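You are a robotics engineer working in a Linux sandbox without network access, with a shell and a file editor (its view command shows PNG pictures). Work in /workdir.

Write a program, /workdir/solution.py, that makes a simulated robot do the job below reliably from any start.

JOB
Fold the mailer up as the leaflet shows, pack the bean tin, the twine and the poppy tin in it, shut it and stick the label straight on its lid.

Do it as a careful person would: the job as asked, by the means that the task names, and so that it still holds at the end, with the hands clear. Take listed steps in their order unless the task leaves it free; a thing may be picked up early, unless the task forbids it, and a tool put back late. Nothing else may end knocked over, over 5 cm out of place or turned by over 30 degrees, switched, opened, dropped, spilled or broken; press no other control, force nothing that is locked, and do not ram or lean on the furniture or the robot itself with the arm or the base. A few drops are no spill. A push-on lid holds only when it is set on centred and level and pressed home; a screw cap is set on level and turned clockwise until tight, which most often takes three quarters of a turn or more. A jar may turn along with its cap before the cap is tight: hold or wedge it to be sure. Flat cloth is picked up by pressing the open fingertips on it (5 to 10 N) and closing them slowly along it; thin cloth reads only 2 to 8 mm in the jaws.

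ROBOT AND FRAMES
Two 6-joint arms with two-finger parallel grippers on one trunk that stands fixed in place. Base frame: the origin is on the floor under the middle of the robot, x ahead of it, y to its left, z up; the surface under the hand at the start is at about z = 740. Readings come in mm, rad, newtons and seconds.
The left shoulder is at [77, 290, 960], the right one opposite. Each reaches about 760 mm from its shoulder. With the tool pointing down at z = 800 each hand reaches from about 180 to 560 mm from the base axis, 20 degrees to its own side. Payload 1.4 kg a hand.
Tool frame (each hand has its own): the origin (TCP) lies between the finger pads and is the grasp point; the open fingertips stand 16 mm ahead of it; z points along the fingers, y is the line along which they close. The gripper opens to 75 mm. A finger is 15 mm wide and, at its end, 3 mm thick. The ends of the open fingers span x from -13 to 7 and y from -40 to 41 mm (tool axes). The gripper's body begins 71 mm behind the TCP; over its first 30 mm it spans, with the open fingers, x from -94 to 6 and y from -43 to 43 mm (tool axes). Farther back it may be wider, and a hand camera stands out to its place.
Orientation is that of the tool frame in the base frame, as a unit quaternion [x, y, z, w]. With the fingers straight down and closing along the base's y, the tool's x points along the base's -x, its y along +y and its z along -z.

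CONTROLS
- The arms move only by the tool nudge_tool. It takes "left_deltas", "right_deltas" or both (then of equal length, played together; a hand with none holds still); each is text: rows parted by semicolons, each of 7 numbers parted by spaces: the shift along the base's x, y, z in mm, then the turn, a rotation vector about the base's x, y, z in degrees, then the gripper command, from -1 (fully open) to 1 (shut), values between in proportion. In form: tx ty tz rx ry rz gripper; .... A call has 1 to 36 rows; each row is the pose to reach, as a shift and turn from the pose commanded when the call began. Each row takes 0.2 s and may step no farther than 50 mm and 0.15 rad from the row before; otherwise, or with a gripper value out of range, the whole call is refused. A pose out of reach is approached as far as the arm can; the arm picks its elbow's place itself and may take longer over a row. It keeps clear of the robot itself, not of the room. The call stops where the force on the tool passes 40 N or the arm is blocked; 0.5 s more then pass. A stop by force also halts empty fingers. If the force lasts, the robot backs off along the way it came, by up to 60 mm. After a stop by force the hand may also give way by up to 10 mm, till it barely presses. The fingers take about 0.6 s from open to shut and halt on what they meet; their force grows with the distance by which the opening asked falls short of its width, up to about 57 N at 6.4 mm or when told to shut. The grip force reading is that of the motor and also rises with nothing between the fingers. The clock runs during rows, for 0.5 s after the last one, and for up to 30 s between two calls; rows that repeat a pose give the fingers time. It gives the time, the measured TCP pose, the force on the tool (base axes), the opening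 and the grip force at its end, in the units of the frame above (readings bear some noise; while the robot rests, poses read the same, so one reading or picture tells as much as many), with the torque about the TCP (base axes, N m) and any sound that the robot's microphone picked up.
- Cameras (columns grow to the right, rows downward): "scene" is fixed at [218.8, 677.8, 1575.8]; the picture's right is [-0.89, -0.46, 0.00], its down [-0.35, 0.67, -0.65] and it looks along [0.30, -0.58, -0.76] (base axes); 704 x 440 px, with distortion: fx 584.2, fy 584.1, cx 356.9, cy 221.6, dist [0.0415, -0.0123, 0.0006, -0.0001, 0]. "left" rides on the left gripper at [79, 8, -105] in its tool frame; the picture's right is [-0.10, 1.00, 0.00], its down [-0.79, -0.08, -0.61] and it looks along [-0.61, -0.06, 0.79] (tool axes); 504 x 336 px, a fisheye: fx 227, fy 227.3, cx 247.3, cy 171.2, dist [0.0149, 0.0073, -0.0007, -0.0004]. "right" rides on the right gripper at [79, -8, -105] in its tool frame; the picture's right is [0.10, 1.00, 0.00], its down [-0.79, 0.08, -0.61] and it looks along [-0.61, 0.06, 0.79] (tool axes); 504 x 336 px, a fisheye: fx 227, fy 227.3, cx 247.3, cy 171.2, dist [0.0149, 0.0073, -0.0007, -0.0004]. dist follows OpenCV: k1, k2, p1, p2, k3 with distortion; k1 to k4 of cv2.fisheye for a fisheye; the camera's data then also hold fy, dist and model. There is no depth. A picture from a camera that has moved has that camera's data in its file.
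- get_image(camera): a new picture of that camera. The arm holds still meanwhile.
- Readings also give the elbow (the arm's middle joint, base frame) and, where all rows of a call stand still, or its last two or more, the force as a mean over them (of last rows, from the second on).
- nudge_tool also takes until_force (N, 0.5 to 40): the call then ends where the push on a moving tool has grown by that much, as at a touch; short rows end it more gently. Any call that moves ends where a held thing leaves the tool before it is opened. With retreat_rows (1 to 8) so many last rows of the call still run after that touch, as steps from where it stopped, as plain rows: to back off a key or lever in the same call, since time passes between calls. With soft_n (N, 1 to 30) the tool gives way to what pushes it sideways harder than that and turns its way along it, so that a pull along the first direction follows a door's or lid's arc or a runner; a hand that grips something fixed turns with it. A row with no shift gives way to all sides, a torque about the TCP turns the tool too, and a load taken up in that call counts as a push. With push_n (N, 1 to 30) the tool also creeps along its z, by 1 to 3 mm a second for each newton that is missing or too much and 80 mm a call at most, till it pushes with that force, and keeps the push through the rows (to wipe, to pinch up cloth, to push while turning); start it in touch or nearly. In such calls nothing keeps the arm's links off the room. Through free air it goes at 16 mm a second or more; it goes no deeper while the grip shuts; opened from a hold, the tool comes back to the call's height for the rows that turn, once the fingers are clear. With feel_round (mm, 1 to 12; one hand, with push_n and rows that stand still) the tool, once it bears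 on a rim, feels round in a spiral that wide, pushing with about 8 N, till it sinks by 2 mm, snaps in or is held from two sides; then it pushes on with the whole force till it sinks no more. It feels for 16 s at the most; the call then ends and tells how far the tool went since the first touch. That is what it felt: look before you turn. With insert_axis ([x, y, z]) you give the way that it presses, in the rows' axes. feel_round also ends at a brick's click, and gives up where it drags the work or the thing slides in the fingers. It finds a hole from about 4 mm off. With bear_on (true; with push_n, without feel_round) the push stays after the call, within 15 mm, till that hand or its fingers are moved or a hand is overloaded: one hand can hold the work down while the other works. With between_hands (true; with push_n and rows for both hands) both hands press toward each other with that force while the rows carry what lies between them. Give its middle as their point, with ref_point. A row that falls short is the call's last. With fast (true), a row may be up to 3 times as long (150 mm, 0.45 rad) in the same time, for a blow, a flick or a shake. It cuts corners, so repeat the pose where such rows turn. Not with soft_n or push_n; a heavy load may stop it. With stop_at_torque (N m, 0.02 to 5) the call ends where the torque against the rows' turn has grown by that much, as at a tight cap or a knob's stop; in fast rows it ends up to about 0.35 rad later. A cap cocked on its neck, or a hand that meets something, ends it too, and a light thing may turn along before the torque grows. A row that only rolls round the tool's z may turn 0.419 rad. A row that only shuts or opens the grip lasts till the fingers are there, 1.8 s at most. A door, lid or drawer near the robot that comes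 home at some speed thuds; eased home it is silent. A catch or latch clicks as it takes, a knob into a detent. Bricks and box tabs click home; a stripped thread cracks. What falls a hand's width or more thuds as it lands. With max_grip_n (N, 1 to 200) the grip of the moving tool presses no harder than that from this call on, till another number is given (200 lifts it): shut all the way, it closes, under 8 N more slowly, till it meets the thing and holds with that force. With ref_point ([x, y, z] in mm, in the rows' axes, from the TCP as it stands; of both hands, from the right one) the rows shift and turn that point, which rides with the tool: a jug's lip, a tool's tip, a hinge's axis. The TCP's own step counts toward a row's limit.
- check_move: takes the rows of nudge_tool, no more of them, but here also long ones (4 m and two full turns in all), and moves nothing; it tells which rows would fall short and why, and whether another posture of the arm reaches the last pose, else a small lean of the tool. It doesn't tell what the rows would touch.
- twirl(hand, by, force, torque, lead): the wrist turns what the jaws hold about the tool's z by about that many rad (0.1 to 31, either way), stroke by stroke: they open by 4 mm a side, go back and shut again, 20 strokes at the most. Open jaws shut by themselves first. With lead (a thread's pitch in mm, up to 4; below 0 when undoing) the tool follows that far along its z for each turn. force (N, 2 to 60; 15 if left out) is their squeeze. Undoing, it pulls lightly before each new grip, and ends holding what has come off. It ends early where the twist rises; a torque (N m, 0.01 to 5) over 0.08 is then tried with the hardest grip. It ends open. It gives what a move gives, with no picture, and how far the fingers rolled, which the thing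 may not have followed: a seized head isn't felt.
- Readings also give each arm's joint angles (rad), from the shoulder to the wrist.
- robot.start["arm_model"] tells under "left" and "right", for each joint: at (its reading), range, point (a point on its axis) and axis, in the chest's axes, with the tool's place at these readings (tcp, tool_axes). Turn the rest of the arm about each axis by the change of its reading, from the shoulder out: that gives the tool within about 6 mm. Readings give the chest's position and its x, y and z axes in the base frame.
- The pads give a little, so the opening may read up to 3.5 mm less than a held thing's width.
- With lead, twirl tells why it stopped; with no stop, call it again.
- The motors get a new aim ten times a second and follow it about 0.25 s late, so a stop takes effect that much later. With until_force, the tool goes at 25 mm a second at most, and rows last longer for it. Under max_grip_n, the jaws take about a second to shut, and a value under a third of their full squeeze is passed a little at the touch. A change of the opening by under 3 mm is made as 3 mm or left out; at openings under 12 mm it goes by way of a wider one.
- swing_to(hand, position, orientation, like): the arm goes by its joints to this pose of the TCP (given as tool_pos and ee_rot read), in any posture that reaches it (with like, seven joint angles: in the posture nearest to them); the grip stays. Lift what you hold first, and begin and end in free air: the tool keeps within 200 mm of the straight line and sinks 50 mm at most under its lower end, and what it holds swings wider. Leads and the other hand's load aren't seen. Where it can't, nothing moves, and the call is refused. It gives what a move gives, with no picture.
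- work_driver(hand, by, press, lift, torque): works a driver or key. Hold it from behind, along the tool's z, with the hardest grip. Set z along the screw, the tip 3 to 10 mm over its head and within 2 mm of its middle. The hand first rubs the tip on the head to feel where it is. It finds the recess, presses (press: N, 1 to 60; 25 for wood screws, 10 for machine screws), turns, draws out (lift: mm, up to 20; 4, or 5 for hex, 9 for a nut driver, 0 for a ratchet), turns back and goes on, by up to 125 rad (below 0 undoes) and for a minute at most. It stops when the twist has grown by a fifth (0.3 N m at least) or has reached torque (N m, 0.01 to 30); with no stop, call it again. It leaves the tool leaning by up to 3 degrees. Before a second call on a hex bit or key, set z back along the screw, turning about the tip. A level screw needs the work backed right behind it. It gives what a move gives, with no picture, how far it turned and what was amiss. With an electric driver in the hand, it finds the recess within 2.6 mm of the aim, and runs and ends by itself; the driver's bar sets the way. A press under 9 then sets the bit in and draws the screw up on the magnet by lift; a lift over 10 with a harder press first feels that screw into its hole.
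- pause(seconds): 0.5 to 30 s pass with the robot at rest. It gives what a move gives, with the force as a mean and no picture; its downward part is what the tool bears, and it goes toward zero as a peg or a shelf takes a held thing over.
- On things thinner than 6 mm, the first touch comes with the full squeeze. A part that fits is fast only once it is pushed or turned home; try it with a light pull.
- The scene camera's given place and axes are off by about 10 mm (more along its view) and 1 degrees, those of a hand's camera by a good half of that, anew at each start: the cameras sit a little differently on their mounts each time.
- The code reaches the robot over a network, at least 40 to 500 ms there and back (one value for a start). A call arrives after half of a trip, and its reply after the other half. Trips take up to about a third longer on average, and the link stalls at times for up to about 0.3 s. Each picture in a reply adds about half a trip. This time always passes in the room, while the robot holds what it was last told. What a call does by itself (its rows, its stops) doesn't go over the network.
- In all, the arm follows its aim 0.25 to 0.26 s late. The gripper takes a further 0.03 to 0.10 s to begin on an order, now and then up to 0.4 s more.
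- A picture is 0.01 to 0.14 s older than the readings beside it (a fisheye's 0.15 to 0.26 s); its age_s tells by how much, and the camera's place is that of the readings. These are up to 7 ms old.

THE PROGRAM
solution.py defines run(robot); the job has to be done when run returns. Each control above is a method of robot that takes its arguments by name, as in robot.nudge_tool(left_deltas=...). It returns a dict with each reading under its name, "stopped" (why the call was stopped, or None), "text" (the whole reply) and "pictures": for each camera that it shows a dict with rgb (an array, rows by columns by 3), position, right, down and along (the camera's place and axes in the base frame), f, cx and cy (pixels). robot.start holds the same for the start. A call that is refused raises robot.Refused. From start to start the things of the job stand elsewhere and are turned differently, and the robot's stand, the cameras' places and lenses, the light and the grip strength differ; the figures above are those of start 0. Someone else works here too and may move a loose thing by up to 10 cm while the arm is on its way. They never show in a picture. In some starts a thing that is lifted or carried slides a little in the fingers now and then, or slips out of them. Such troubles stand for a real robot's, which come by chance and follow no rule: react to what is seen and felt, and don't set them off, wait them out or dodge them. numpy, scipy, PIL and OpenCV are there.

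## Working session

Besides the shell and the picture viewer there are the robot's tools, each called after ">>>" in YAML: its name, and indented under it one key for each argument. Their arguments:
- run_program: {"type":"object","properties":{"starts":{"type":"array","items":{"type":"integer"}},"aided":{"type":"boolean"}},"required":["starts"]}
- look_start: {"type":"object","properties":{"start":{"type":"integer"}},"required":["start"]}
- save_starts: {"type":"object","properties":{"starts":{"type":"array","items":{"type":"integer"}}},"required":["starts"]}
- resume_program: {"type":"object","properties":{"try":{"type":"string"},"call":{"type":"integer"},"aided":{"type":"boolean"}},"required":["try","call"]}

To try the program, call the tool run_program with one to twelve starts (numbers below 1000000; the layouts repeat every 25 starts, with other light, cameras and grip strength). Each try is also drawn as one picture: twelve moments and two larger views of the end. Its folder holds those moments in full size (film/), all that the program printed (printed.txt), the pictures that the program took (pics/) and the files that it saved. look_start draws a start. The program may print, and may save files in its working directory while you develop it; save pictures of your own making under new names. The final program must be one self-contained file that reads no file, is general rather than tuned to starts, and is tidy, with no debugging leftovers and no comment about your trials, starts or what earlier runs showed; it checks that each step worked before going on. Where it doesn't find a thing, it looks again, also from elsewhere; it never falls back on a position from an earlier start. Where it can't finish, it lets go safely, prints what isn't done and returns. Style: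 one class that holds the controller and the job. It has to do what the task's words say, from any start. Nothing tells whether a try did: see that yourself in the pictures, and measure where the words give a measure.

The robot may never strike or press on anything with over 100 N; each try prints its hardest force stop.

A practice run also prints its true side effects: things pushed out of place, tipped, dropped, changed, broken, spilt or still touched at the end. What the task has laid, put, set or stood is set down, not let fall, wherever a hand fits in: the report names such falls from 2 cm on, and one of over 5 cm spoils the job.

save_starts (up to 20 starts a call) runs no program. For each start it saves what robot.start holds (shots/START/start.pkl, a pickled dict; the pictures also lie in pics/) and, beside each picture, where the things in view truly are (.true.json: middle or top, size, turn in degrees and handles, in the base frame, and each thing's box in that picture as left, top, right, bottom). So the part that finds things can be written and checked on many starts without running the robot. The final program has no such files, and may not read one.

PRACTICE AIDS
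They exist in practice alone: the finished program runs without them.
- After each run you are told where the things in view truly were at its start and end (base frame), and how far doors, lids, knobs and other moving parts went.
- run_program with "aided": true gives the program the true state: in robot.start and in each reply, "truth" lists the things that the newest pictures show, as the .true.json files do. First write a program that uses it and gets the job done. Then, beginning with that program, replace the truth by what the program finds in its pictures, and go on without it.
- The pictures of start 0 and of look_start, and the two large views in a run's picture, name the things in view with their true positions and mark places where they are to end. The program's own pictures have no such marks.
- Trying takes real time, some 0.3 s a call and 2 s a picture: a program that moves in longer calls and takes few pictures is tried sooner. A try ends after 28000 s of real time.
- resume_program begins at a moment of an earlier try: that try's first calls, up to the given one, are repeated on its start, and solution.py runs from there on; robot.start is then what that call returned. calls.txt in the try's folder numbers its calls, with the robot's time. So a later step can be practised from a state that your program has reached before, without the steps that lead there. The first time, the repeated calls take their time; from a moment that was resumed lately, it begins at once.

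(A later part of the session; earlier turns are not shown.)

```bash
cd /workdir/src && cat p5_goods.py p9_end.py hooks.py off.py
```

```text
    # ------------------------------------------------------------ finding the goods and the label

    def spot(self, view, name):
        """The best match for a thing in a picture, or None."""
        mask = colour_of(view, name) & (view.usable > 0)
        if name == 'twine':
            card = np.zeros(mask.shape, np.uint8)
            lines = sight_lines(view, np.c_[columns, rows])
            card[rows, columns] = np.isfinite(depths(panel_frames(self.state), view.eye, lines)).any(0)
            mask &= cv2.dilate(card, np.ones((9, 9), np.uint8)) == 0
        fits = []
        for contour in blobs(mask):
            fit = fit_shape(view, contour, GOODS.get(name, LABEL))
            x, y, _ = fit.place
            sides = (150, 580) if name == 'label' else (self.table.right, 330)
            if self.table.near - 30 < x < self.table.far + 70 and sides[0] < y < sides[1] and (x < self.table.far or y < -200):
                fits.append(fit)
        return min(fits, key=lambda fit: fit.miss, default=None)

    def search(self, name):
        """Look for a thing with the scene camera, then from above its side of the table."""
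        hand = 'left' if name == 'label' else 'right'
        best = None
        for x, y in ((0, 0), (380, 340), (520, 350), (300, 400)):
            if x:
                self.travel(hand, [x, y * SIDE[hand], 1010], leaning((5, 0, 0)), FULL_GAP)
            seen = self.spot(self.see(hand if x else 'scene'), name)
            best = min(filter(None, (best, seen)), key=lambda fit: fit.miss, default=None)
            if best and best.miss < 3.5:
                break
        if not best or best.miss > 14:
            raise RuntimeError(f'the {name} is not found')
        self.things[name] = best
        return best

    def footprint(self, name, margin=0):
        thing, shape = self.things[name], GOODS.get(name, FEEDER)
        corners = cv2.convexHull(np.float32(shape[:, :2]))[:, 0]
        corners = corners * (1 + margin / np.abs(corners).max(0))
        return corners @ yawed(thing.yaw)[:2, :2].T + thing.place[:2]

    def distance_map(self, without, outlines=()):
        """For each place on the table, the distance to the mailer, the other goods and these outlines."""
        taken = drawn([*panel_outlines(self.state), *outlines,
                       *(self.footprint(name) for name in self.things if name != without)])
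        return cv2.distanceTransform(1 - taken, cv2.DIST_L2, 5) * MAP_CELL

    # ------------------------------------------------------------ handling the goods

    def grasp(self, name, pitches):
        """Tool axes for taking a thing across its width, or None if it is out of reach or hemmed in."""
        thing = self.things[name]
        others = [np.float32(self.footprint(other)) for other in self.things if other != name]
        others += [np.float32(outline[:, :2]) for outline in panel_outlines(self.state) if outline[:, 2].max() > TABLE + 25]
        for pitch in pitches:
            choices = []
            for yaw in range(-105, 106, 15) if name == 'twine' else (thing.yaw - 180, thing.yaw, thing.yaw + 180):
                turn = yawed(yaw) @ leaning((pitch, 0, 0))
                tip = thing.place + 4 * UP
                margin = min(reach_margin('right', tip - turn[:, 2] * back, turn) for back in (0, 110))
                room = min((-cv2.pointPolygonTest(other, (tip + turn[:, 1] * k)[:2].tolist(), True)
                            for other in others for k in (-37, 37)), default=99)
                corners = tip + (HAND_CORNERS - TIP) @ turn.T
                if margin > 0.04 and room > 5 and corners[:, 0].min() > TRUNK_FRONT + 10:
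                    choices.append((min(margin, 0.4) + min(room, 30) / 100, yaw, turn))
            if choices:
                return max(choices)[2]
        return None

    def drag_pose(self, name):
        """Tool axes with which the shut fingertips reach the top of a thing."""
        tip = self.things[name].place + 8 * UP
        for pitch in range(10, 72, 4):
            turn = yawed(heading(tip - shoulder('right'))) @ leaning((pitch, 0, 90))
            if reach_margin('right', tip, turn) > 0.1:
                break
        return turn

    def hover(self, name, pitches):
        """Stand over a thing till the hand's camera confirms its place; gives the grasp, if there is one."""
        for _ in range(5):
            before, grasp = self.things[name], self.grasp(name, pitches)
            turn = self.drag_pose(name) if grasp is None else grasp
            self.travel('right', before.place + 25 * UP - 100 * turn[:, 2], turn, FULL_GAP)
            seen = self.spot(self.see('right'), name)
            if seen is None or seen.miss > 8:
                self.rise('right', 220)
                self.search(name)
                continue
            self.things[name] = seen
            if np.linalg.norm(seen.place - before.place) < 12 and (name == 'twine' or abs(wrapped(seen.yaw - before.yaw, 180)) < 12):
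                return self.grasp(name, pitches)
        raise RuntimeError(f'the {name} does not show clearly')

    def free_place(self, name, outlines, cost):
        """The best place within easy reach where a thing is clear of all else."""
        points = map_points()
        x, y = points[..., 0], points[..., 1]
        reach = np.linalg.norm(points[..., :2] - shoulder('right')[:2], axis=-1)
        allowed = ((reach > 250) & (reach < 528) & (y < -60) & (y > self.table.right + 40)
                   & (x > max(self.table.near + 45, 290)) & (x < self.table.far - 50))
        crowding = np.maximum(0, 48 - self.distance_map(name, outlines))
        return points.reshape(-1, 3)[np.where(allowed, cost(points) + 30 * crowding, np.inf).argmin()]

    def draw_nearer(self, name):
        """Slide a thing to a free place nearer by with the fingertips on its top."""
        start, turn = self.things[name].place, self.drag_pose(name)
        free = self.distance_map(name)

        def cost(points):
            passing = [sample(free, ((start + (points - start) * part)[..., :2] - MAP_CORNER)[..., ::-1] / MAP_CELL)
                       for part in (0.3, 0.5, 0.75)]
            return (np.linalg.norm(points - [430, -320, TABLE], axis=-1) + 0.5 * np.linalg.norm(points - start, axis=-1)
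                    + 6 * np.maximum(0, 40 - np.min(passing, axis=0)))

        goal, top = self.free_place(name, [], cost), GOODS[name][:, 2].max() * UP
        touch = level(heading(start - shoulder('right'))) * (-14 if name == 'twine' else 0) + top
        self.travel('right', start + touch + 25 * UP - 45 * turn[:, 2], turn, 0)
        self.glide('right', dict(tip=start + touch + 12 * UP), dict(tip=start + touch, pace=4), dict(load=-9 * UP, rows=3),
                   dict(load=3 * unit(goal - start) - 9 * UP), dict(tip=goal + touch), dict(load=NO_PUSH, rows=2),
                   dict(tip=goal + touch + 70 * UP, pace=20))
        self.things[name].place = goal

    def holding(self):
        return 40 < self.opening('right') < 60

    def pick(self, name, pitches):
        """Take a thing by its sides and lift it; gives the tool's axes in the grasp."""
        for _ in range(7):
            turn = self.hover(name, pitches)
            if turn is None:
                self.draw_nearer(name)
                continue
            tip = self.things[name].place + 4 * UP
            self.glide('right', dict(tip=tip + 45 * UP, turn=turn, pace=20), dict(tip=tip + 22 * UP, pace=6), {})
            drift = (self.pose('right')[0] - self.arms['right'].goal[0]) * [0.6, 0.6, 0]
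            self.glide('right', dict(tip=tip - drift, pace=4), dict(gap=0, rows=6), max_grip_n=22)
            if self.holding():
                self.glide('right', dict(tip=tip + 38 * UP))
            if self.holding():
                return turn
            self.glide('right', dict(gap=FULL_GAP, rows=4), dict(tip=tip + 60 * UP), max_grip_n=200)
        raise RuntimeError(f'the {name} cannot be picked up')

    def clear_away(self, outlines):
        """Set the goods that lie within these outlines down beside them."""
        zone = drawn(outlines)
        for _ in range(7):
            in_the_way = [name for name in GOODS if (drawn([self.footprint(name, 4)]) & zone).any()]
            if not in_the_way:
                return
            name = min(in_the_way, key=lambda one: np.linalg.norm(self.things[one].place - shoulder('right')))
            turn = self.pick(name, (16, 23, 30))
            goal = self.free_place(name, outlines, lambda points: np.linalg.norm(points - [560, -380, TABLE], axis=-1))
            turn = yawed(-heading(turn[:, 2])) @ turn
            self.glide('right', dict(tip=goal + 42 * UP, turn=turn, pace=20))
            if self.holding():
                self.glide('right', dict(tip=goal + 12 * UP, pace=6), dict(tip=goal + 2 * UP, pace=3), dict(load=-2 * UP, rows=2))
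                self.things[name] = Record(place=goal, yaw=0)
            lost = not self.holding()
            self.glide('right', dict(gap=68, rows=4), dict(load=NO_PUSH), dict(tip=goal + 60 * UP, pace=15), max_grip_n=200)
            if lost:
                self.rise('right', 220)
                self.search(name)
        raise RuntimeError('the goods cannot be cleared away')

    # ------------------------------------------------------------ the job

    def stages(self):
        return [('making room', self.prepare), ('breaking the creases', self.break_creases),
                ('the back wall', self.raise_back_wall), ('the front wall', self.raise_front_wall),
                ('the ears', self.fold_ears), ('squaring the walls', self.square_walls),
                ('the right wall', self.roll_right_wall), ('the left wall', self.roll_left_wall)]

    def withdraw(self):
        """Open both hands and take them up and away."""
        for hand in HANDS:
            try:
                self.glide(hand, dict(load=NO_PUSH, rows=2), dict(gap=max(self.opening(hand), 40), rows=4), max_grip_n=200)
                self.rise(hand, 200)
            except (RuntimeError, self.robot.Refused) as trouble:
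                print(f'The {hand} hand could not withdraw: {trouble}')

    def work(self):
        stages = self.stages()
        try:
            while stages:
                stages[0][1]()
                del stages[0]
        except (RuntimeError, self.robot.Refused) as trouble:
            print(f'Stopped: {trouble}. Not done: {", ".join(name for name, _ in stages)}.')
            self.withdraw()


def run(robot):
    MailerJob(robot).work()


# ================================================================ DEV ONLY
import pickle, glob, os, time, threading, _thread, traceback
np.set_printoptions(precision=1, suppress=True, linewidth=200)
def dbg(*a):
    with open('dbg.txt', 'a') as f: print(*a, file=f)
def watchdog(sec):
    def stop():
        _thread.interrupt_main(); time.sleep(30); os._exit(1)
    t = threading.Timer(sec, stop); t.daemon = True; t.start()
TRUE = {'front wall': 'front', 'back wall': 'back', 'lid': 'lid', 'tuck flap': 'tuck'}
for _h in HANDS:
    TRUE.update({f'{_h} {a}': f'{_h} {b}' for a, b in (('front ear', 'front_ear'), ('back ear', 'back_ear'), ('lid wing', 'wing'), ('outer wall', 'outer'), ('wall top', 'top'), ('inner wall', 'inner'))})
def short(k): return k.replace('left ', 'L').replace('right ', 'R').replace('front_ear', 'fe').replace('back_ear', 'be')
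class Spy:
    def __init__(s, robot, n): s.robot = robot; s.n = n; s.Refused = robot.Refused; s.start = robot.start; s.job = None; s.pics = 0
    def __getattr__(s, k):
        f = getattr(s.robot, k)
        def g(**kw):
            s.n += 1; r = f(**kw); s.job.note(r); s.pics += k == 'get_image'
            ex = [l for l in r['text'].split('\n') if not l.startswith(('time', 'left_', 'right_', 'chest', 'left joints', 'right joints', 'stops so', 'picture', 'truth'))]
            if k != 'get_image' and (ex or r['stopped']): dbg('   >>', s.n, str(ex)[:260])
            return r
        return g
class Dev(MailerJob):
    verbose = True; correct = True
    def __init__(s, robot):
        s.truth = {}; s.fresh = {}; s.said = {}; s.gauge = None; s.views = []; s.looks = []; s.note(robot.start)
        super().__init__(Spy(robot, 0)); s.robot.job = s
    def __getstate__(s): return {k: v for k, v in s.__dict__.items() if k not in ('robot', 'views', 'looks', 'reading')}
    def keep(s, name=None):
        s.calls = s.robot.n; os.makedirs('st', exist_ok=True); pickle.dump(s.__getstate__(), open(f'st/{name or s.calls}.pkl', 'wb'))
    def mark(s, name): s.keep(name); dbg('MARK', name, 'call', s.robot.n, 'real %.0f' % (time.time() - T0))
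    def note(s, r):
        T = {t['name']: t for t in r.get('truth', [])}; s.truth.update(T); s.fresh = {TRUE[k[7:]]: t['now'] for k, t in T.items() if k[7:] in TRUE}
        m = T.get('mailer')
        if m:
            B = yawed(m['yaw'] + 90)
            for w, kids in (('back', ('lid', 'left back ear', 'right back ear')), ('front', ('left front ear', 'right front ear'))):
                for k in kids:
                    t = T.get('mailer ' + k)
                    if t and w not in s.fresh and m['tilt'] < 3:
                        if k == 'lid': v = B.T @ (np.array(t['pivot']) - m['centre']) - [61.3, 0, 0]
                        else: v = B.T @ t['axis']; v = v * np.sign(v[2] + 1e-6) * [1 if w == 'back' else -1, 1, 1]
                        if v[2] > 0.1: s.fresh[w] = np.degrees(np.arctan2(v[2], v[0]))
            s.fresh.update(x=m['centre'][0], y=m['centre'][1], yaw=wrapped(m['yaw'] + 90), tilt=m['tilt'])
            if s.gauge is not None:
                p = s.mine(m['centre']); s.fresh.update(x=p[0], y=p[1], yaw=s.fresh['yaw'] + s.gauge[2])
    def mine(s, p): return yawed(s.gauge[2]) @ (np.array(p, float) - s.gauge[0]) + s.gauge[1] if s.gauge is not None else np.array(p, float)
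    def changes(s):
        a = {k: round(v) for k, v in s.fresh.items() if abs(v - s.said.get(k, 0)) > 1.6}; s.said.update(a)
        return ' '.join('%s=%d' % (short(k), v) for k, v in a.items())
    def play(s, hand, plan, **o):
        ok = super().play(hand, plan, **o); s.keep(); tag = [f.name for f in traceback.extract_stack() if f.name not in ('play', 'glide', 'move', 'sweep', 'travel', 'fly', '<lambda>', '<genexpr>', 'insist')][-1]
        if s.verbose and tag not in ('calibrate_hand', 'go_aside'):
            c = s.changes(); axes = s.site(hand)[1]; e = axes.T @ (s.pose(hand)[0] - s.arms[hand].goal[0])
            if c or not (tag in ('look', 'rise') or np.linalg.norm(e) < 4):
                dbg(s.robot.n, tag, hand[0], np.round(s.where(hand)), 'err', np.round(e), 'op %.0f' % s.opening(hand), c)
        if s.fresh.get('tilt', 0) > 50: raise RuntimeError('tipped')
        return ok
    def see(s, camera):
        v = super().see(camera); v.index = s.robot.pics - 1
        s.views.append(dict({k: getattr(v, k) for k in ('camera', 'lens', 'eye', 'axes', 'doubt', 'arms', 'given', 'index')}, cast=s.casts[camera], call=s.robot.n, fresh=dict(s.fresh), state=s.state.copy(),
                            things={k: (s.mine(t['centre']), t['yaw'] + (s.gauge[2] if s.gauge else 0), t['tilt']) for k, t in s.truth.items() if k in (*GOODS, 'label')}))
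        s.keep(); return v
    def learn(s, view):
        ok = super().learn(view)
        if not ok: dbg('  learn failed', s.robot.n, view.camera)
        return ok
    def calibrate(s, counts):
        v = super().calibrate(counts); m = s.truth.get('mailer')
        dbg('calibrated', {c: '%.1f' % np.mean([np.sum(s.misfit(k, s.calibration) ** 2) / 6 for k in s.sights if k.camera == c] or [0]) for c in UNKNOWNS}, s.state[[0, 1, 5]], m and (m['centre'], m['yaw'] + 90))
        for h in HANDS: dbg('   ', h, 'lag', s.arms[h].lag * 1e3, 'bias', s.arms[h].bias * 1e3, 'foot', s.errors(h)[30:33], 'cam', s.errors(h)[6:9])
        if m:
            a = np.array(s.truth['mailer left inner wall']['pivot']) - s.truth['mailer right inner wall']['pivot'] if all(f'mailer {h} inner wall' in s.truth for h in HANDS) else level(m['yaw'] + 180)
            yaw = heading(a) - 90; yaw = yaw if abs(wrapped(yaw - m['yaw'] - 90)) < 0.7 else m['yaw'] + 90
            s.gauge = np.r_[m['centre'][:2], 0], np.r_[s.state[:2], 0], wrapped(s.state[5] - yaw)
        return v
    def survey_table(s, view): super().survey_table(view); dbg(s.table)
    def spot(s, view, name):
        f = super().spot(view, name); t = s.truth.get(name)
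        dbg(s.robot.n, 'spot', name, view.camera, f and (f.place[:2], round(f.yaw), round(f.miss, 1)), 'err', f and t and ((f.place - s.mine(t['centre']))[:2], round(wrapped(f.yaw - t['yaw'] - (90 if name == 'label' else 0), 180)))); return f
    def estimate(s, views, unsure):
        fit = super().estimate(views, unsure); s.last = Record(found=fit.found, share=fit.share, spread=fit.spread)
        s.looks.append(dict(views=[v.index for v in views], unsure=unsure, prior=s.state.copy(), fit=fit.state.copy(), fresh=dict(s.fresh))); return fit
    def look(s, hand, stance=HIGH_VIEW, unsure=None):
        try: super().look(hand, stance, unsure)
        except RuntimeError as e:
            dbg('LOOK FAILED', e)
            if not (s.correct and s.fresh): raise
        true = {}
        for v in s.views[-3:]: true.update(v['fresh'])
        bad = {k: s.angle(k) - v for k, v in true.items() if k in SLOT and abs(s.angle(k) - v) > (1.4 if k in ('x', 'y', 'yaw') else 2.5 if k in (unsure or ()) or k in ('front', 'back') else 6)}
        dbg(s.robot.n, 'LOOK', hand[0], '%d %.2f' % (s.last.found, s.last.share), ' '.join('%s=%.0f' % (short(k), s.angle(k)) for k in unsure or ()), '| off:', ' '.join('%s%+.0f' % (short(k), v) for k, v in bad.items()), '|', s.changes())
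        if s.correct and true.get('tilt', 0) < 4: s.expect({k: true[k] for k, v in bad.items() if abs(v) > 4})
        s.keep()
    def stages(s):
        def wrap(name, f):
            def g(): f(); s.mark(f.__name__)
            return name, g
        L = super().stages(); names = [f.__name__ for _, f in L]
        return [wrap(*a) for a in L[names.index(s.first) if s.first else 0:names.index(s.final) + 1 if s.final else None]]
    def save(s): pickle.dump((s.views, s.looks), open('log.pkl', 'wb'))
def begin(robot, state=None):
    global T0; T0 = time.time()
    if state is None: return Dev(robot)
    run, name = state.split('/'); d = Dev.__new__(Dev); d.__dict__.update(pickle.load(open(glob.glob(f'/workdir/runs/{run}*/st/{name}.pkl')[0], 'rb')))
    d.views = []; d.looks = []; d.robot = Spy(robot, d.calls); d.robot.job = d; d.reading = robot.start; return d
def go(robot, state=None, first=None, final=None, limit=2400, extra=None):
    watchdog(limit); d = begin(robot, state); d.first = first; d.final = final
    try: extra(d) if extra else d.work()
    except BaseException: dbg(traceback.format_exc()); print(traceback.format_exc()[-600:])
    dbg('END', d.robot.n, 'real %.0f' % (time.time() - T0)); d.save()
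import pickle,json,glob,time,sys
exec(open('/workdir/src/job.py').read())
np.set_printoptions(precision=1,suppress=True,linewidth=200)
class Fake:
    Refused=ValueError
    def __init__(s,start): s.start=start
    def get_image(s,camera): return s.start
```

```bash
cd /workdir/src && cat p6_fold.py
```

```text
    # ------------------------------------------------------------ making room

    def prepare(self):
        """Calibrate, find everything, clear the goods away and bring the blank before the robot."""
        self.swing('right', ASIDE['right'] - 16 * UP, leaning((0, 0, 0)))
        self.survey_table(self.calibrate({'right': 12}))
        for name in (*GOODS, 'label'):
            self.search(name)
        self.feeder_side = self.footprint('label')[:, 1].min()
        self.work_x, self.work_y = min(400, self.table.far - 328), np.clip(self.feeder_side - 285, -80, 0)
        first_x = max(self.work_x, self.table.near + 152)
        swept = [np.add(HAND_ROOM, [x, self.work_y]) for x in (self.work_x, first_x, 400)]
        for state in np.linspace(self.state, flat_state(first_x, self.work_y, 0), 12):
            swept += panel_outlines(state)
        self.travel('left', [270, 430, 985], leaning((0, 0, 0)))
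        self.clear_away(swept)
        self.rise('right', 150)
        self.look('right', LOW_VIEW)
        self.bring(first_x, self.work_y, LOW_VIEW)
        self.calibrate({'right': 12, 'left': 22})
        self.fly('left', *HIGH_VIEW)

    def bring(self, x, y, stance):
        """Slide the unfolded mailer to a place, square to the robot."""
        def there():
            return np.hypot(self.angle('x') - x, self.angle('y') - y) < 9 and abs(wrapped(self.angle('yaw'))) < 3

        def drag(_):
            origin, axes = self.site('right')
            way = (axes.T @ (origin - shoulder('right')))[:2]
            ahead, outward = unit(way) * np.interp(np.linalg.norm(way), [450, 620], [10, 36])
            self.hold_down('right', (-5, 15), (ahead, -outward, heading(way)), 9, 70, 90)
            self.carry('right', x, y, 0, 9)
            self.rise('right', 110)
            self.look('right', stance)

        self.until('the mailer cannot be brought into place', there, drag, 5)

    def carry(self, hand, x, y, yaw, press):
        """Move the mailer along with the hand that is on it."""
        tip, turn = self.arms[hand].goal
        spin = np.clip(wrapped(yaw - self.angle('yaw')), -40, 40)
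        goal = np.r_[x, y, self.angle('z')] + yawed(spin) @ (tip - self.state[:3])
        self.glide(hand, dict(load=(0.35 * unit(goal - tip) - UP) * press, rows=2),
                   dict(tip=goal, turn=yawed(spin) @ turn, pace=12), dict(load=-press * UP, rows=2))
        self.expect(dict(x=x, y=y, yaw=self.angle('yaw') + spin))

    # ------------------------------------------------------------ breaking the creases

    def prise(self, hand, edge, inward, lean, top, length, spare):
        """Turn a flat panel up with one finger outside its free edge and the other pressing on its crease."""
        inward, edge, upright = np.r_[inward, 0.], np.r_[edge, 0.], leaning(lean)
        axis = np.cross(UP, inward)

        def load(angle, arm, force, moment=0):
            push = -force * unit(UP - 0.3 * about(axis, angle) @ upright[:, 2])
            return dict(push=push, twist=np.cross(about(axis, angle) @ inward * arm / 1000, push) + axis * moment)

        middle = edge + inward * (FULL_GAP / 2 - spare)
        self.fly(hand, middle + 70 * UP, about(axis, -3.3) @ upright, FULL_GAP)
        self.move(hand, step(middle + 22 * UP), step(middle + 12 * UP, pace=4))
        middle -= 0.5 * (self.where(hand) - middle) * [1, 1, 0]
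        self.move(hand, step(middle - 3 * UP, pace=3))
        self.anchor(hand)
        self.move(hand, step(**load(0, 0, 10), rows=2), step(**load(0, 22, 20), rows=3), step(gap=45, rows=2), max_grip_n=14)
        closing = self.site(hand)[1].T @ self.pose(hand)[1][:, 1]
        tilt, gap = -np.degrees(np.arcsin(closing[2] * np.sign(closing @ inward))), self.opening(hand)
        self.anchor(hand, turned=True)
        arm = max(gap, length) - gap / 2
        foot = self.where(hand) + about(axis, tilt) @ inward * arm

        def turned(angle, **more):
            return step(foot - about(axis, angle) @ inward * arm, about(axis, angle) @ upright, **more)

        self.move(hand, turned(tilt, **load(tilt, 0.8 * arm, 20), rows=2, gap=max(0, gap - 15)),
                  *(turned(angle, **load(angle, arm, 20 - angle / 11, 0.15), rows=3 if angle == 3 else 1)
                    for angle in (3, *np.linspace(8, top, int(top / 5)))), wait(2), max_grip_n=12)
        self.move(hand, step(gap=FULL_GAP), max_grip_n=200)
        self.move(hand, step(push=NO_PUSH, rows=2), step(turned(top)['at'] + 25 * UP),
                  step(foot - inward * arm + 110 * UP, upright, pace=25))

    def break_crease(self, hand, crease, edge, inward, lean, top, length):
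        def act(attempt):
            self.prise(hand, edge, inward, lean, top, length, (7, 9, 5, 8, 6)[attempt])
            self.look(hand, LOW_VIEW, {crease: (-4, 40), **({'base': (0, 28)} if crease == 'back' else {})})

        self.until(f'the {crease} crease is not broken', lambda: self.angle(crease) > 9, act, 5)

    def break_creases(self):
        """Lift the edges off the table a little, so that a finger can get under them."""
        self.look('right', LOW_VIEW)
        self.break_crease('right', 'front', (-134.3, 30), (1, 0), (0, 20, -90), 48, 73)
        for hand in ('right', 'left'):
            self.fly(OTHER[hand], *HIGH_VIEW)
            self.break_crease(hand, hand + ' inner', (0, STRIP_END), (0, -1), (10, 0, 0), 50, 70.5)
        self.fly('left', *HIGH_VIEW)
        self.bring(min(self.angle('x'), 400), self.work_y, LOW_VIEW)
        self.break_crease('right', 'back', (131.4, 123), (-1, 0), (0, -5, -90), 62, 70)

    # ------------------------------------------------------------ front and back walls

    def behind_back_wall(self, angle, radius, off, lean, push=1., slide=0., y=62):
        """The step that puts the fingertips behind the back wall or the lid, this far from the bottom crease."""
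        turn, shift = panel('back', back=angle)
        return step(turn @ [WALL_X + radius, y, -off] + shift, lean, push=turn @ [-slide, 0, push], pace=20)

    def reach_behind_lid(self, hand):
        """Bring the fingertips behind the tuck flap; gives the angle at which they stand."""
        if self.angle('back') < 50:
            self.fly(hand, (200, 250, 150), (25, 45, 0), 0)
            self.move(hand, step((262, 135, 62), (30, 62, 0), pace=25), step((270, 110, 42), (30, 65, 0)), step((274, 62, 38)))
            return 0
        self.fly(hand, (30, 230, 220), (15, 45, 0), 0)
        self.move(hand, self.behind_back_wall(50, 215, 25, (20, 55, 10), 0, y=150),
                  self.behind_back_wall(50, 215, 25, (20, 66, 10), 0))
        return 50

    def fold_back_wall(self, attempt):
        """Card springs back by half, so the wall is pressed nearly flat on the base."""
        hand, behind = 'right', self.behind_back_wall
        start = self.reach_behind_lid(hand)
        self.move(hand, *(one for angle, off, lean in BACK_SWEEP if angle > start for one in (behind(angle, 215, off, lean), wait(2))))
        self.move(hand, *(one for values in BACK_PRESS for one in (behind(*values), wait(3))))
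        self.move(hand, behind(*BACK_PRESS[-1][:4], BACK_PRESS[-1][4] + 2 * attempt), wait(5 + 5 * attempt))
        self.move(hand, *(behind(*values) for values in BACK_RELEASE), step((120, 170, 260), (15, 45, 0), pace=25))
        self.expect(dict(back=86, base=0))
        self.look(hand, HIGH_VIEW, {'back': (0, 100), 'lid': (-10, 30)})

    def fold_front_wall(self, attempt):
        """Hook the wall with one finger and press it nearly flat on the base."""
        hand, y, lean = 'right', -35, (0, 15, -80)

        def hooked(angle, share=1.):
            gap = np.interp(angle, [90, 130], [FULL_GAP, 32])
            at = (on_panel('front', [-134.3, y, 0], front=angle) - 18 * UP if angle < 80
                  else on_panel('front', [-116.3, y, -1.5], front=angle))
            push = (panel('front', front=angle)[0][:, 2] * np.interp(angle, [130, 172], [2.8, 11])
                    + [np.interp(angle, [40, 80], [3, 0]), 0, 0])
            return step(at, (np.interp(angle, [75, 135], [0, 12]), *lean[1:]), gap=gap, finger=-gap / 2, push=share * push)

        start = self.angle('front') if self.angle('front') > 40 else 0
        self.fly(hand, (-60, 150, 200), (0, 15, -40), FULL_GAP)
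        if start:
            self.fly(hand, (-135, y, 110), lean, finger=-37.5)
            self.move(hand, step((-135, y, 45), finger=-37.5))
        else:
            self.fly(hand, (-143, y, 70), lean, finger=-37.5)
            self.move(hand, step((-143, y, 15), finger=-37.5), step((-143, y, 5), finger=-37.5, pace=4), wait(2),
                      step((-131, y, 5), finger=-37.5, push=(4, 0, 0), rows=4), wait(2))
        self.move(hand, *(one for angle in (30, 45, 60, 75, 95, 115, 135, 150, 162, 172) if angle > start - 15
                          for one in (hooked(angle), wait(3))))
        self.move(hand, hooked(172, 1.15 + 0.15 * attempt), wait(34))
        self.move(hand, hooked(162, 0.3), *({**hooked(angle, 0), 'gap': 32, 'finger': 0} for angle in (135, 115, 95, 80)),
                  step((-80, y, 110), pace=20))
        self.fly(hand, (-60, 150, 200), (0, 15, -40))
        self.expect({'front': 81, 'left front_ear': -21, 'right front_ear': -21})
        self.look(hand, HIGH_VIEW, {'front': (0, 100)})

    def hold_by_strip(self, hand, y, force):
        """Hold the mailer down by the strip on this hand's side."""
        self.fly(hand, (-30, 215, 150), (10, 15, 0), 52)
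        self.hold_down(hand, (-6, y), (np.interp(y, [146, 198], [15, 8]), np.interp(y, [146, 198], [20, 12]), 0), force, 52, 100)
        self.expect({'base': 0, hand + ' inner': 0 if y > INNER_Y else self.angle(hand + ' inner')})

    def release_strip(self, hand):
        self.rise(hand, 100)
        self.expect({hand + ' inner': max(15, self.angle(hand + ' inner'))})
        self.fly(hand, *HIGH_VIEW)

    def raise_back_wall(self):
        self.hold_by_strip('left', 198, 18)
        self.look('right', HIGH_VIEW, {'back': (0, 40)})
        self.until('the back wall does not stand', lambda: self.angle('back') > 81, self.fold_back_wall)

    def raise_front_wall(self):
        if self.angle('x') < 385:
            self.carry('left', 395, self.work_y, 0, 12)
            self.move('left', step(push=(0, 0, -18), rows=2))
            self.look('right')
        self.until('the front wall does not stand', lambda: self.angle('front') > 77, self.fold_front_wall)

    # ------------------------------------------------------------ ears

    def fold_ear(self, hand, wall):
        """Sweep an ear round, low down, till it nearly lies on its wall."""
        ear, sign, stand = wall + '_ear', 1 if wall == 'back' else -1, self.angle(wall)
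        first = self.angle(f'{hand} {ear}') if self.angle(f'{hand} {ear}') > 10 else -22
        path = [(first, *EAR_SWEEP[wall][0][1:]), *(one for one in EAR_SWEEP[wall] if one[0] > first)]

        def against(angle, off, lean, push=1.8):
            turn, shift = panel(ear, **{wall: stand, ear: angle})
            radius = WALL_X + np.interp(angle, [30, 120], [16, 26])
            return step(turn @ [sign * radius, 132, -off] + shift, lean, push=turn[:, 2] * push)

        start = against(min(first, 0), path[0][1] + (20 if wall == 'back' else 12), None)['at']
        self.fly(hand, (-30, 220, 170), (10, 20, 0), 0)
        self.fly(hand, start + [0, 70, 50], path[0][2])
        self.move(hand, step(start + [0, 45, 5], pace=15), step(start), wait(2))
        self.move(hand, *(one for values in path for one in (against(*values), wait(3))), wait(8))
        out = against(75, 16, None)['at']
        self.move(hand, *(against(*values, 0) for values in EAR_SWEEP[wall][-2:2:-1]), step(out),
                  step(out - 80 * leaning(EAR_SWEEP[wall][3][2])[:, 2], pace=20),
                  step((-30, 200, 170), (10, 20, EAR_SWEEP[wall][3][2][2]), pace=30))
        self.expect({f'{hand} {ear}': 88})
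        self.look(hand, HIGH_VIEW, {f'{hand} {ear}': (-30, 110), wall: (55, 100)})

    def fold_ears(self):
        for hand in ('right', 'left'):
            self.release_strip('left')
            self.hold_by_strip(OTHER[hand], 146, 16)
            self.look(hand)
            for wall in ('front', 'back'):
                self.until(f'the {hand} {wall} ear is not in', lambda: self.angle(f'{hand} {wall}_ear') > 70,
                           lambda _: self.fold_ear(hand, wall))

    def square_walls(self, hand='left'):
        """Nudge both walls upright; the side walls only roll over ears that stand square."""
        def nudge_front(attempt):
            self.fly(hand, (-60, 150, 200), (0, 15, -40), 0)
            self.fly(hand, (-115, 30, 110), (0, 15, -80))
            self.move(hand, step((-112, 30, 55)), step((-66 + 3 * attempt, 30, 55), push=(1.5 + attempt, 0, 0)), wait(5),
                      step((-95, 30, 55), push=NO_PUSH), step((-95, 30, 120), pace=20))
            self.fly(hand, (-60, 150, 200), (0, 15, -40))
            self.look(hand, HIGH_VIEW, {'front': (60, 100)})

        def nudge_back(attempt):
            behind = self.behind_back_wall
            self.reach_behind_lid(hand)
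            self.move(hand, *(behind(angle, 215, off, lean, 1 + attempt / 2) for angle, off, lean in BACK_SWEEP[2:5]), wait(3))
            self.move(hand, behind(80, 215, 16, (10, 62, 10), 0), behind(65, 215, 20, (15, 65, 15), 0),
                      behind(65, 239, 20, (15, 50, 10), 0, y=150))
            self.look(hand, HIGH_VIEW, {'back': (60, 100), 'lid': (-10, 30)})

        self.until('the front wall leans out', lambda: self.angle('front') > 85, nudge_front)
        self.until('the back wall leans out', lambda: self.angle('back') > 84, nudge_back)

    # ------------------------------------------------------------ side walls

    def raise_strip(self, hand):
        """Hook the strip by its end and swing it up, which sets the side wall's bottom crease."""
        def swung(angle, lean=None, push=0.):
            return step(on_panel('outer', [ROLL_X, 233, 0], outer=angle), lean, pace=10 if push else 20,
                        push=panel('outer', outer=angle)[0][:, 2] * push - [0, bool(push) and angle < 30, 0])

        self.fly(hand, (ROLL_X, 262, 60), (5, 35, 0), 0)
        self.move(hand, step((ROLL_X, 260, 15)), step((ROLL_X, 258, 3), pace=4), step((ROLL_X, 240, 3), push=(0, -2, 0), rows=4))
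        self.move(hand, *(swung(angle, (5 + angle / 9, 35 - angle / 9, 0), 0.8) for angle in (8, 20, 35, 50, 65, 80, 95, 110)), wait(3))
        self.move(hand, *(swung(angle) for angle in (90, 70, 50)), step((ROLL_X, 230, 90), (10, 55, 0), pace=20))
        self.expect({hand + ' outer': 44, hand + ' inner': 19})

    def roll_strip(self, hand):
        """Iron the strip over the ears with the pad of the outer finger, top crease first."""
        def ironing(outer, top, inner, radius, lean, gap, push, drag=0.5, off=2):
            turn, shift = panel('inner', outer=outer, top=top, inner=inner)
            return step(turn @ [ROLL_X, INNER_Y + radius, -off] + shift, (np.interp(lean, [25, 55], [20, 12]), lean, 0),
                        gap=gap, finger=-gap / 2, push=push * (turn[:, 2] + drag * turn[:, 1]))

        self.move(hand, ironing(43, 1, 25, 15, 55, 10, 0, off=25))
        self.move(hand, *(one for values in ROLL_PATH for one in (ironing(*values), wait(3))))

    def seat_strip(self, hand):
        """Squeeze the rolled wall and pull its inner side down till the tabs click into the base."""
        self.clicks = 0
        for _ in range(4):
            self.move(hand, step((ROLL_X, 95.5, 32), (20, 0, 0), gap=0, push=(0, 0, -3), rows=6), max_grip_n=14)
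            for one, grip in ((step((ROLL_X, 95.5, 28), push=(0, 0, -20), rows=8), 14), (wait(6), 200), (wait(4), 25), (wait(4), 12)):
                if self.clicks < 2:
                    self.move(hand, one, max_grip_n=grip)
            self.move(hand, step(push=NO_PUSH, rows=3), step(gap=30, rows=4), max_grip_n=200)
            if self.clicks:
                break
        self.move(hand, step((ROLL_X - 10, 95.5, 120), pace=20))

    def roll_wall(self, hand):
        def act(_):
            self.fly(hand, (-30, 220, 170), (10, 20, 0), 0)
            if self.angle(hand + ' outer') < 30:
                self.raise_strip(hand)
            self.roll_strip(hand)
            self.seat_strip(hand)
            self.expect({hand + ' outer': 90, hand + ' top': 85, hand + ' inner': 95})
            self.look(hand, HIGH_VIEW, {hand + ' outer': (0, 92)})

        self.until(f'the {hand} wall is not rolled', lambda: self.angle(hand + ' outer') > 82, act)

    def roll_right_wall(self):
        self.release_strip('right')
        self.fly('left', (-30, 220, 170), (10, 20, 0), 15)
        self.hold_down('left', (-14, 28), (20, 17, 0), 12, 15, 125)
        self.look('right')
        self.roll_wall('right')
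        self.rise('left', 130)
        self.fly('left', *HIGH_VIEW)

    def roll_left_wall(self):
        self.look('right')
        self.fly('right', (-30, 200, 170), (10, 20, 0))
        self.pinch_wall('right', (-15, 95.5, 45), (20, 0, 0), 12)
        self.carry('right', 392, min(self.work_y, self.feeder_side - 360), 0, 2)
        self.move('right', step(push=(0, 0, -12), rows=3))
        self.look('left')
        self.roll_wall('left')
        self.carry('right', 390, -30, 0, 2)
        self.let_go('right')
```

```bash
cd /workdir/dev && ls && cat ops.py | sed -n 1,400p | awk '/^def pack|^def place|^def grip_front|^def wing|^def tuck|^def shut/{p=1} p' | head -170; echo ------; cat e14.py; echo ------; cat e15.py
```

```text
box.py
cal_004_start1_left.pkl
cal_004_start1_right.pkl
chk.py
core.py
ctl.py
d1.py
dry.py
e10.py
e11.py
e12.py
e13.py
e14.py
e15.py
e2.py
e3.py
e4.py
e5.py
e6.py
e7.py
e8.py
e9.py
fit_004_start1.pkl
fits.pkl
flat.py
geo.py
hz.py
kin.py
m.sh
mk.sh
mosaic.npy
ops.py
p1.py
plan.py
sheet.py
t1.py
t10.py
t11.py
t12.py
t13.py
t14.py
t2.py
t3.py
t4.py
t5.py
t6.py
t7.py
t8.py
t9.py
zoom.py
def place(d,h,at,R,gap,path=None):
    d.locate(); d.fly(h,(-50,250,160),R); d.fly(h,(min(at[0]-30,-5) if path is None else -10,at[1],135),R)
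    d.mv(h,*(path or [S((at[0]-15,at[1],at[2]+45),step=15),S((at[0]-4,at[1],at[2]+12),step=6),S(at,step=3),S(push=(0,0,-2),n=3)])); d.say('set',h)
    d.mv(h,S(gap=gap,n=4),S(push=(0,0,0)),S(np.array(at)-R[:,2]*40,step=8),S(np.array(at)-R[:,2]*140,step=20),max_grip_n=200); d.say('left',h); d.fly(h,(-50,250,160),R)
def goods(d):
    m=d.truth['mailer']; dbg([(k,np.round(rz(-D(m['yaw']+90))@(np.array(t['centre'])-m['centre'])),t['yaw'],t['tilt']) for k,t in d.truth.items() if k in('twine','bean tin','poppy tin')])
def pack(d,h='right',first=True):
    if first: pick(d,h,'bean tin',16); place(d,h,(27,30,14),ry(D(-20))@pitched(D(-90),16),55)
    pick(d,h,'twine',12); y=25
    place(d,h,(-16,y,4),pitched(0,12),64,[S((-12,y,45),step=15),S((-34,y,30),step=6),S((-33,y,4),step=4),S((-16,y,4),step=4),S(push=(0,0,-2),n=3)])
    pick(d,h,'poppy tin',12); place(d,h,(2,-40,3),pitched(0,12),57); d.fly(h,(0,60,170),(20,10,0)); d.pic(h); goods(d); d.fly(h,(-50,250,160),(10,20,0)); d.mark('packed')
TRAY=dict(front=90,back=89,outerL=90,outerR=90,topL=90,topR=90,innerL=90,innerR=90,fearL=90,fearR=90,bearL=90,bearR=90)
def grip_front(d,h,y=50,force=8):
    v=(0,15,-90); d.fly(h,(-90,200,160),v,35); d.fly(h,(-61,y,110),v); d.mv(h,S((-61,y,50),step=12),S(gap=0,n=5),max_grip_n=30); d.say('front gripped',h); d.anchor(h); d.mv(h,S(push=(0,0,-force),n=3))
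def wing(d,h,v=(5,60,-85)):
    d.locate(); base=dict(TRAY,back=truth(d,'back wall',89),lid=truth(d,'lid',0)); d.ang=base; d.skip=('wingL',)
    def at(w,r,gap,f=1.5,off=3):
        R,t=frames(dict(base,wingL=w))['wingL']; return S(R@[134.2+56,87.2+r,-off]+t,(np.interp(w,[25,110],[5,0]),np.interp(w,[25,110],[60,72]),np.interp(w,[25,110],[-85,-90])),gap=gap,off=-gap/2,push=f*R[:,2])
    d.fly(h,(0,250,160),(10,40,-75),75); d.fly(h,(90,185,130),v,75,off=-37.5); d.mv(h,at(0,48,75,0,25)); d.say('wing',h)
    for a in((0,50,75,1.5,6),(25,50,75,1.5,6),(50,50,75,1.5,5),(75,50,75),(100,48,75),(120,46,70),(140,44,50,1,2)): d.mv(h,at(*a),S(n=1)); d.say(a[0],h)
    p=on('lid',base,190,50,3); d.mv(h,S(p,gap=15,push=(0,0,0),n=4),S(gap=0,n=4),max_grip_n=20); d.say('pinched',h)
    d.mv(h,S(p-[12,0,0],gap=60,n=4),S(p+[-15,60,0],step=12),S(p+[-15,130,20],v,step=20),max_grip_n=200); d.fly(h,(0,250,160),(10,40,-75)); d.say('out',h); d.mark('wing'+h[0])
def tuck(d,h,top=102,y=15,s=30):
    d.locate(); base=dict(TRAY,wingL=95,wingR=95,back=truth(d,'back wall',89),lid=truth(d,'lid',0)); d.ang=base; d.skip=('tuck',); R0=own((0,35,-90))
    def at(t,out=0,f=4,**kw):
        a=dict(base,tuck=t,lid=np.interp(t,[65,top],[base['lid'],-14])); R=ry(D(90-base['back']-t-a['lid']))@R0; p=on('tuck',a,253.7+s,y); F=-UP*f
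        return S(p-R[:,2]*out,R,push=F,twist=np.cross(on('lid',a,253.7,y)-p,F)/1000,**kw)
    d.fly(h,(-20,220,290),(10,45,-85),45); d.mv(h,S((60,90,275),(0,45,-90),step=25),at(0,0,0,step=10),S(gap=0,n=5),max_grip_n=20); d.say('tuck gripped',h)
    for t in(0,20,45,70,90,top): d.mv(h,at(t),S(n=1)); d.say(t,h)
    d.mv(h,S(n=5),at(80,0,3),at(65,0,2),at(58,0,0),S(gap=45,n=3),at(58,80,0,step=20),max_grip_n=200); d.say('out',h); d.mark('tuck')
def shut(d,h,y=-14,bv=(-10,50,-30),brace=True):
    o=OTHER[h]; d.locate(); base=dict(TRAY,wingL=95,wingR=95,back=90); d.skip=('tuck','lid'); t0=truth(d,'tuck flap',52); l0=truth(d,'lid',0); tool=lambda a:ry(D(-a))@own((0,25,-90))
    def at(l,t,s,gap,a,f,fl=0,off=1.5,**kw):
        F=frames(dict(base,lid=l,tuck=t)); R,p=F['tuck']; L=F['lid'][0]
        return S(R@[253.7+s,y,-off]+p,tool(a),gap=gap,off=-gap/2,push=f*(R[:,2] if t>90 else -L[:,0])+fl*L[:,2],**kw)
    def say(t):
        if not d.truth: return d.say(t)
        R,p=frames(dict(base,lid=truth(d,'lid',0),tuck=truth(d,'tuck flap',0)))['tuck']; P,Q=d.now(h); m=d.truth['mailer']
        q=R.T@(rz(D(m['yaw']+90)).T@(P-Q[:,1]*d.r[h+'_opening']/2-np.r_[m['centre'][:2],741.5])-p); d.say('%s s=%.0f n=%.0f'%(t,q[0]-253.7,q[2]),h)
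    d.mv(h,at(l0,t0,42,64,15,0,0,45,step=25),at(l0,t0,42,64,12,0,0,8,step=8)); say('over'); d.extra=np.zeros(3)
    for a in((l0,t0+8,42,64,12,1),(l0+2,104,42,56,14,1.8),(l0+4,108,41,44,15,2,.7),(36,110,40,44,20,2,1.6),(45,112,40,44,25,2.2,2),(53,113,40,44,29,2.3,2.2),(60,113,40,44,33,2.3,2.2),(66,112,39,44,36,2.2,2.2)): d.firm(h,at(*a)); say('%s %s'%(a[:2],np.round(d.extra,1)))
    p=d.where(h); d.mv(h,S(push=(0,0,0),n=3),S(p-tool(36)[:,2]*50,gap=55))
    if brace: d.mv(o,S((95,80,80),push=(0,0,0),step=20)); d.fly(o,(30,230,150),(10,30,-30))
    d.rise(h,170); d.say('off',h); d.mark('entered')
def press_lid(d,h):
    d.locate(); base=dict(TRAY,back=91)
    def top(l,f,off=2,**kw): return S(on('lid',dict(base,lid=l),134.2+95,0,-off),(10,15,-90),gap=0,push=f*normal('lid',dict(base,lid=l)),**kw)
    d.mv(h,top(58,0,20))
    for a in((66,1.5),(75,2.5),(82,3),(89,4),(89,8),(89,14)): d.mv(h,top(*a,n=3),S(n=2)); d.say(a,h)
    d.mv(h,top(89,0,n=3),top(75,0),top(60,0,20)); d.say('off',h); d.fly(h,(-30,200,200),(10,20,-75)); d.mark('pressed')
------
def run(robot):
    watchdog(1500); h='left'; y=-14
    d=begin(robot,'058/339'); base=dict(TRAY,back=90); tool=lambda a:ry(D(-a))@own((0,25,-90))
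    def top(l,u,gap,a,f,**kw): return S(on('lid',dict(base,lid=l),134.2+u,y,-1.5),tool(a),gap=gap,off=gap/2,push=f*normal('lid',dict(base,lid=l)),**kw)
    for a in((70,84,60,20,2.2),(73,86,75,8,2.2),(80,88,75,5,2.2),(88,90,75,3,3),(90,90,75,3,6),(90,90,75,3,12)): d.mv(h,top(*a,n=3),S(n=2)); d.say(a,h)
    d.mv(h,S(n=10)); d.say('held',h)
    d.mv(h,top(90,90,75,3,0,n=3),top(80,90,75,3,0),top(55,90,75,3,0)); d.say('off',h); d.rise(h,170); d.fly(h,(-30,200,200),(10,20,-75)); d.mv(h,S(n=25)); d.say('later',h); d.mark('pressed')
    d.pic('scene')
------
def lab(d,tag,h='left'):
    T={t['name']:t for t in d.r.get('truth',[])}; t=T.get('label'); d.say(tag,h); m=d.truth['mailer']
    if t: dbg('    label',np.round(rz(-D(m['yaw']+90))@(np.array(t['centre'])-m['centre'])),t['yaw']-m['yaw'],t['tilt'],t['foot_top_z'])
def run(robot):
    watchdog(1500); h='left'; o='right'
    d=begin(robot,'063/laid'); arc=lambda t:np.array([47-77*np.cos(D(t)),44,77+77*np.sin(D(t))])
    d.hold(o,(10,22),(5,30,-30),10,0,z=125) if 0 else None
    d.fly(o,(12,22,120),(5,30,-30),0); d.mv(o,S((12,22,86)),S((12,22,76),step=4),S(push=(0,0,-10),n=3)); lab(d,'pinned',o)
    d.mv(h,S(gap=14,off=-7,at=arc(3),n=4),max_grip_n=200); lab(d,'open')
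    for k in(6,12,20,30,42): d.mv(h,S(arc(3)-[k,0,0],off=-7,step=4),S(n=1)); lab(d,k)
    d.pic('scene'); d.mark('free'); d.mv(h,S(arc(3)+[-42,15,50])); d.fly(h,(-20,220,200),(10,20,-75),0); lab(d,'away'); d.pic(o)
    d.mv(o,S(push=(0,0,0),n=2),S((12,22,100))); d.locate()
    for x in(30,0,-30):
        d.mv(o,*[s for y in(44,22,0,-22,-44) for s in(S((x,y,86),(5,15,-30),step=15),S((x,y,74)),S(push=(0,0,-5),n=2),S((x,y,86),push=(0,0,0),n=2))]); lab(d,x,o)
    d.fly(o,(20,90,190),(10,25,-30)); d.pic(o); lab(d,'end',o); d.mark('end')
```

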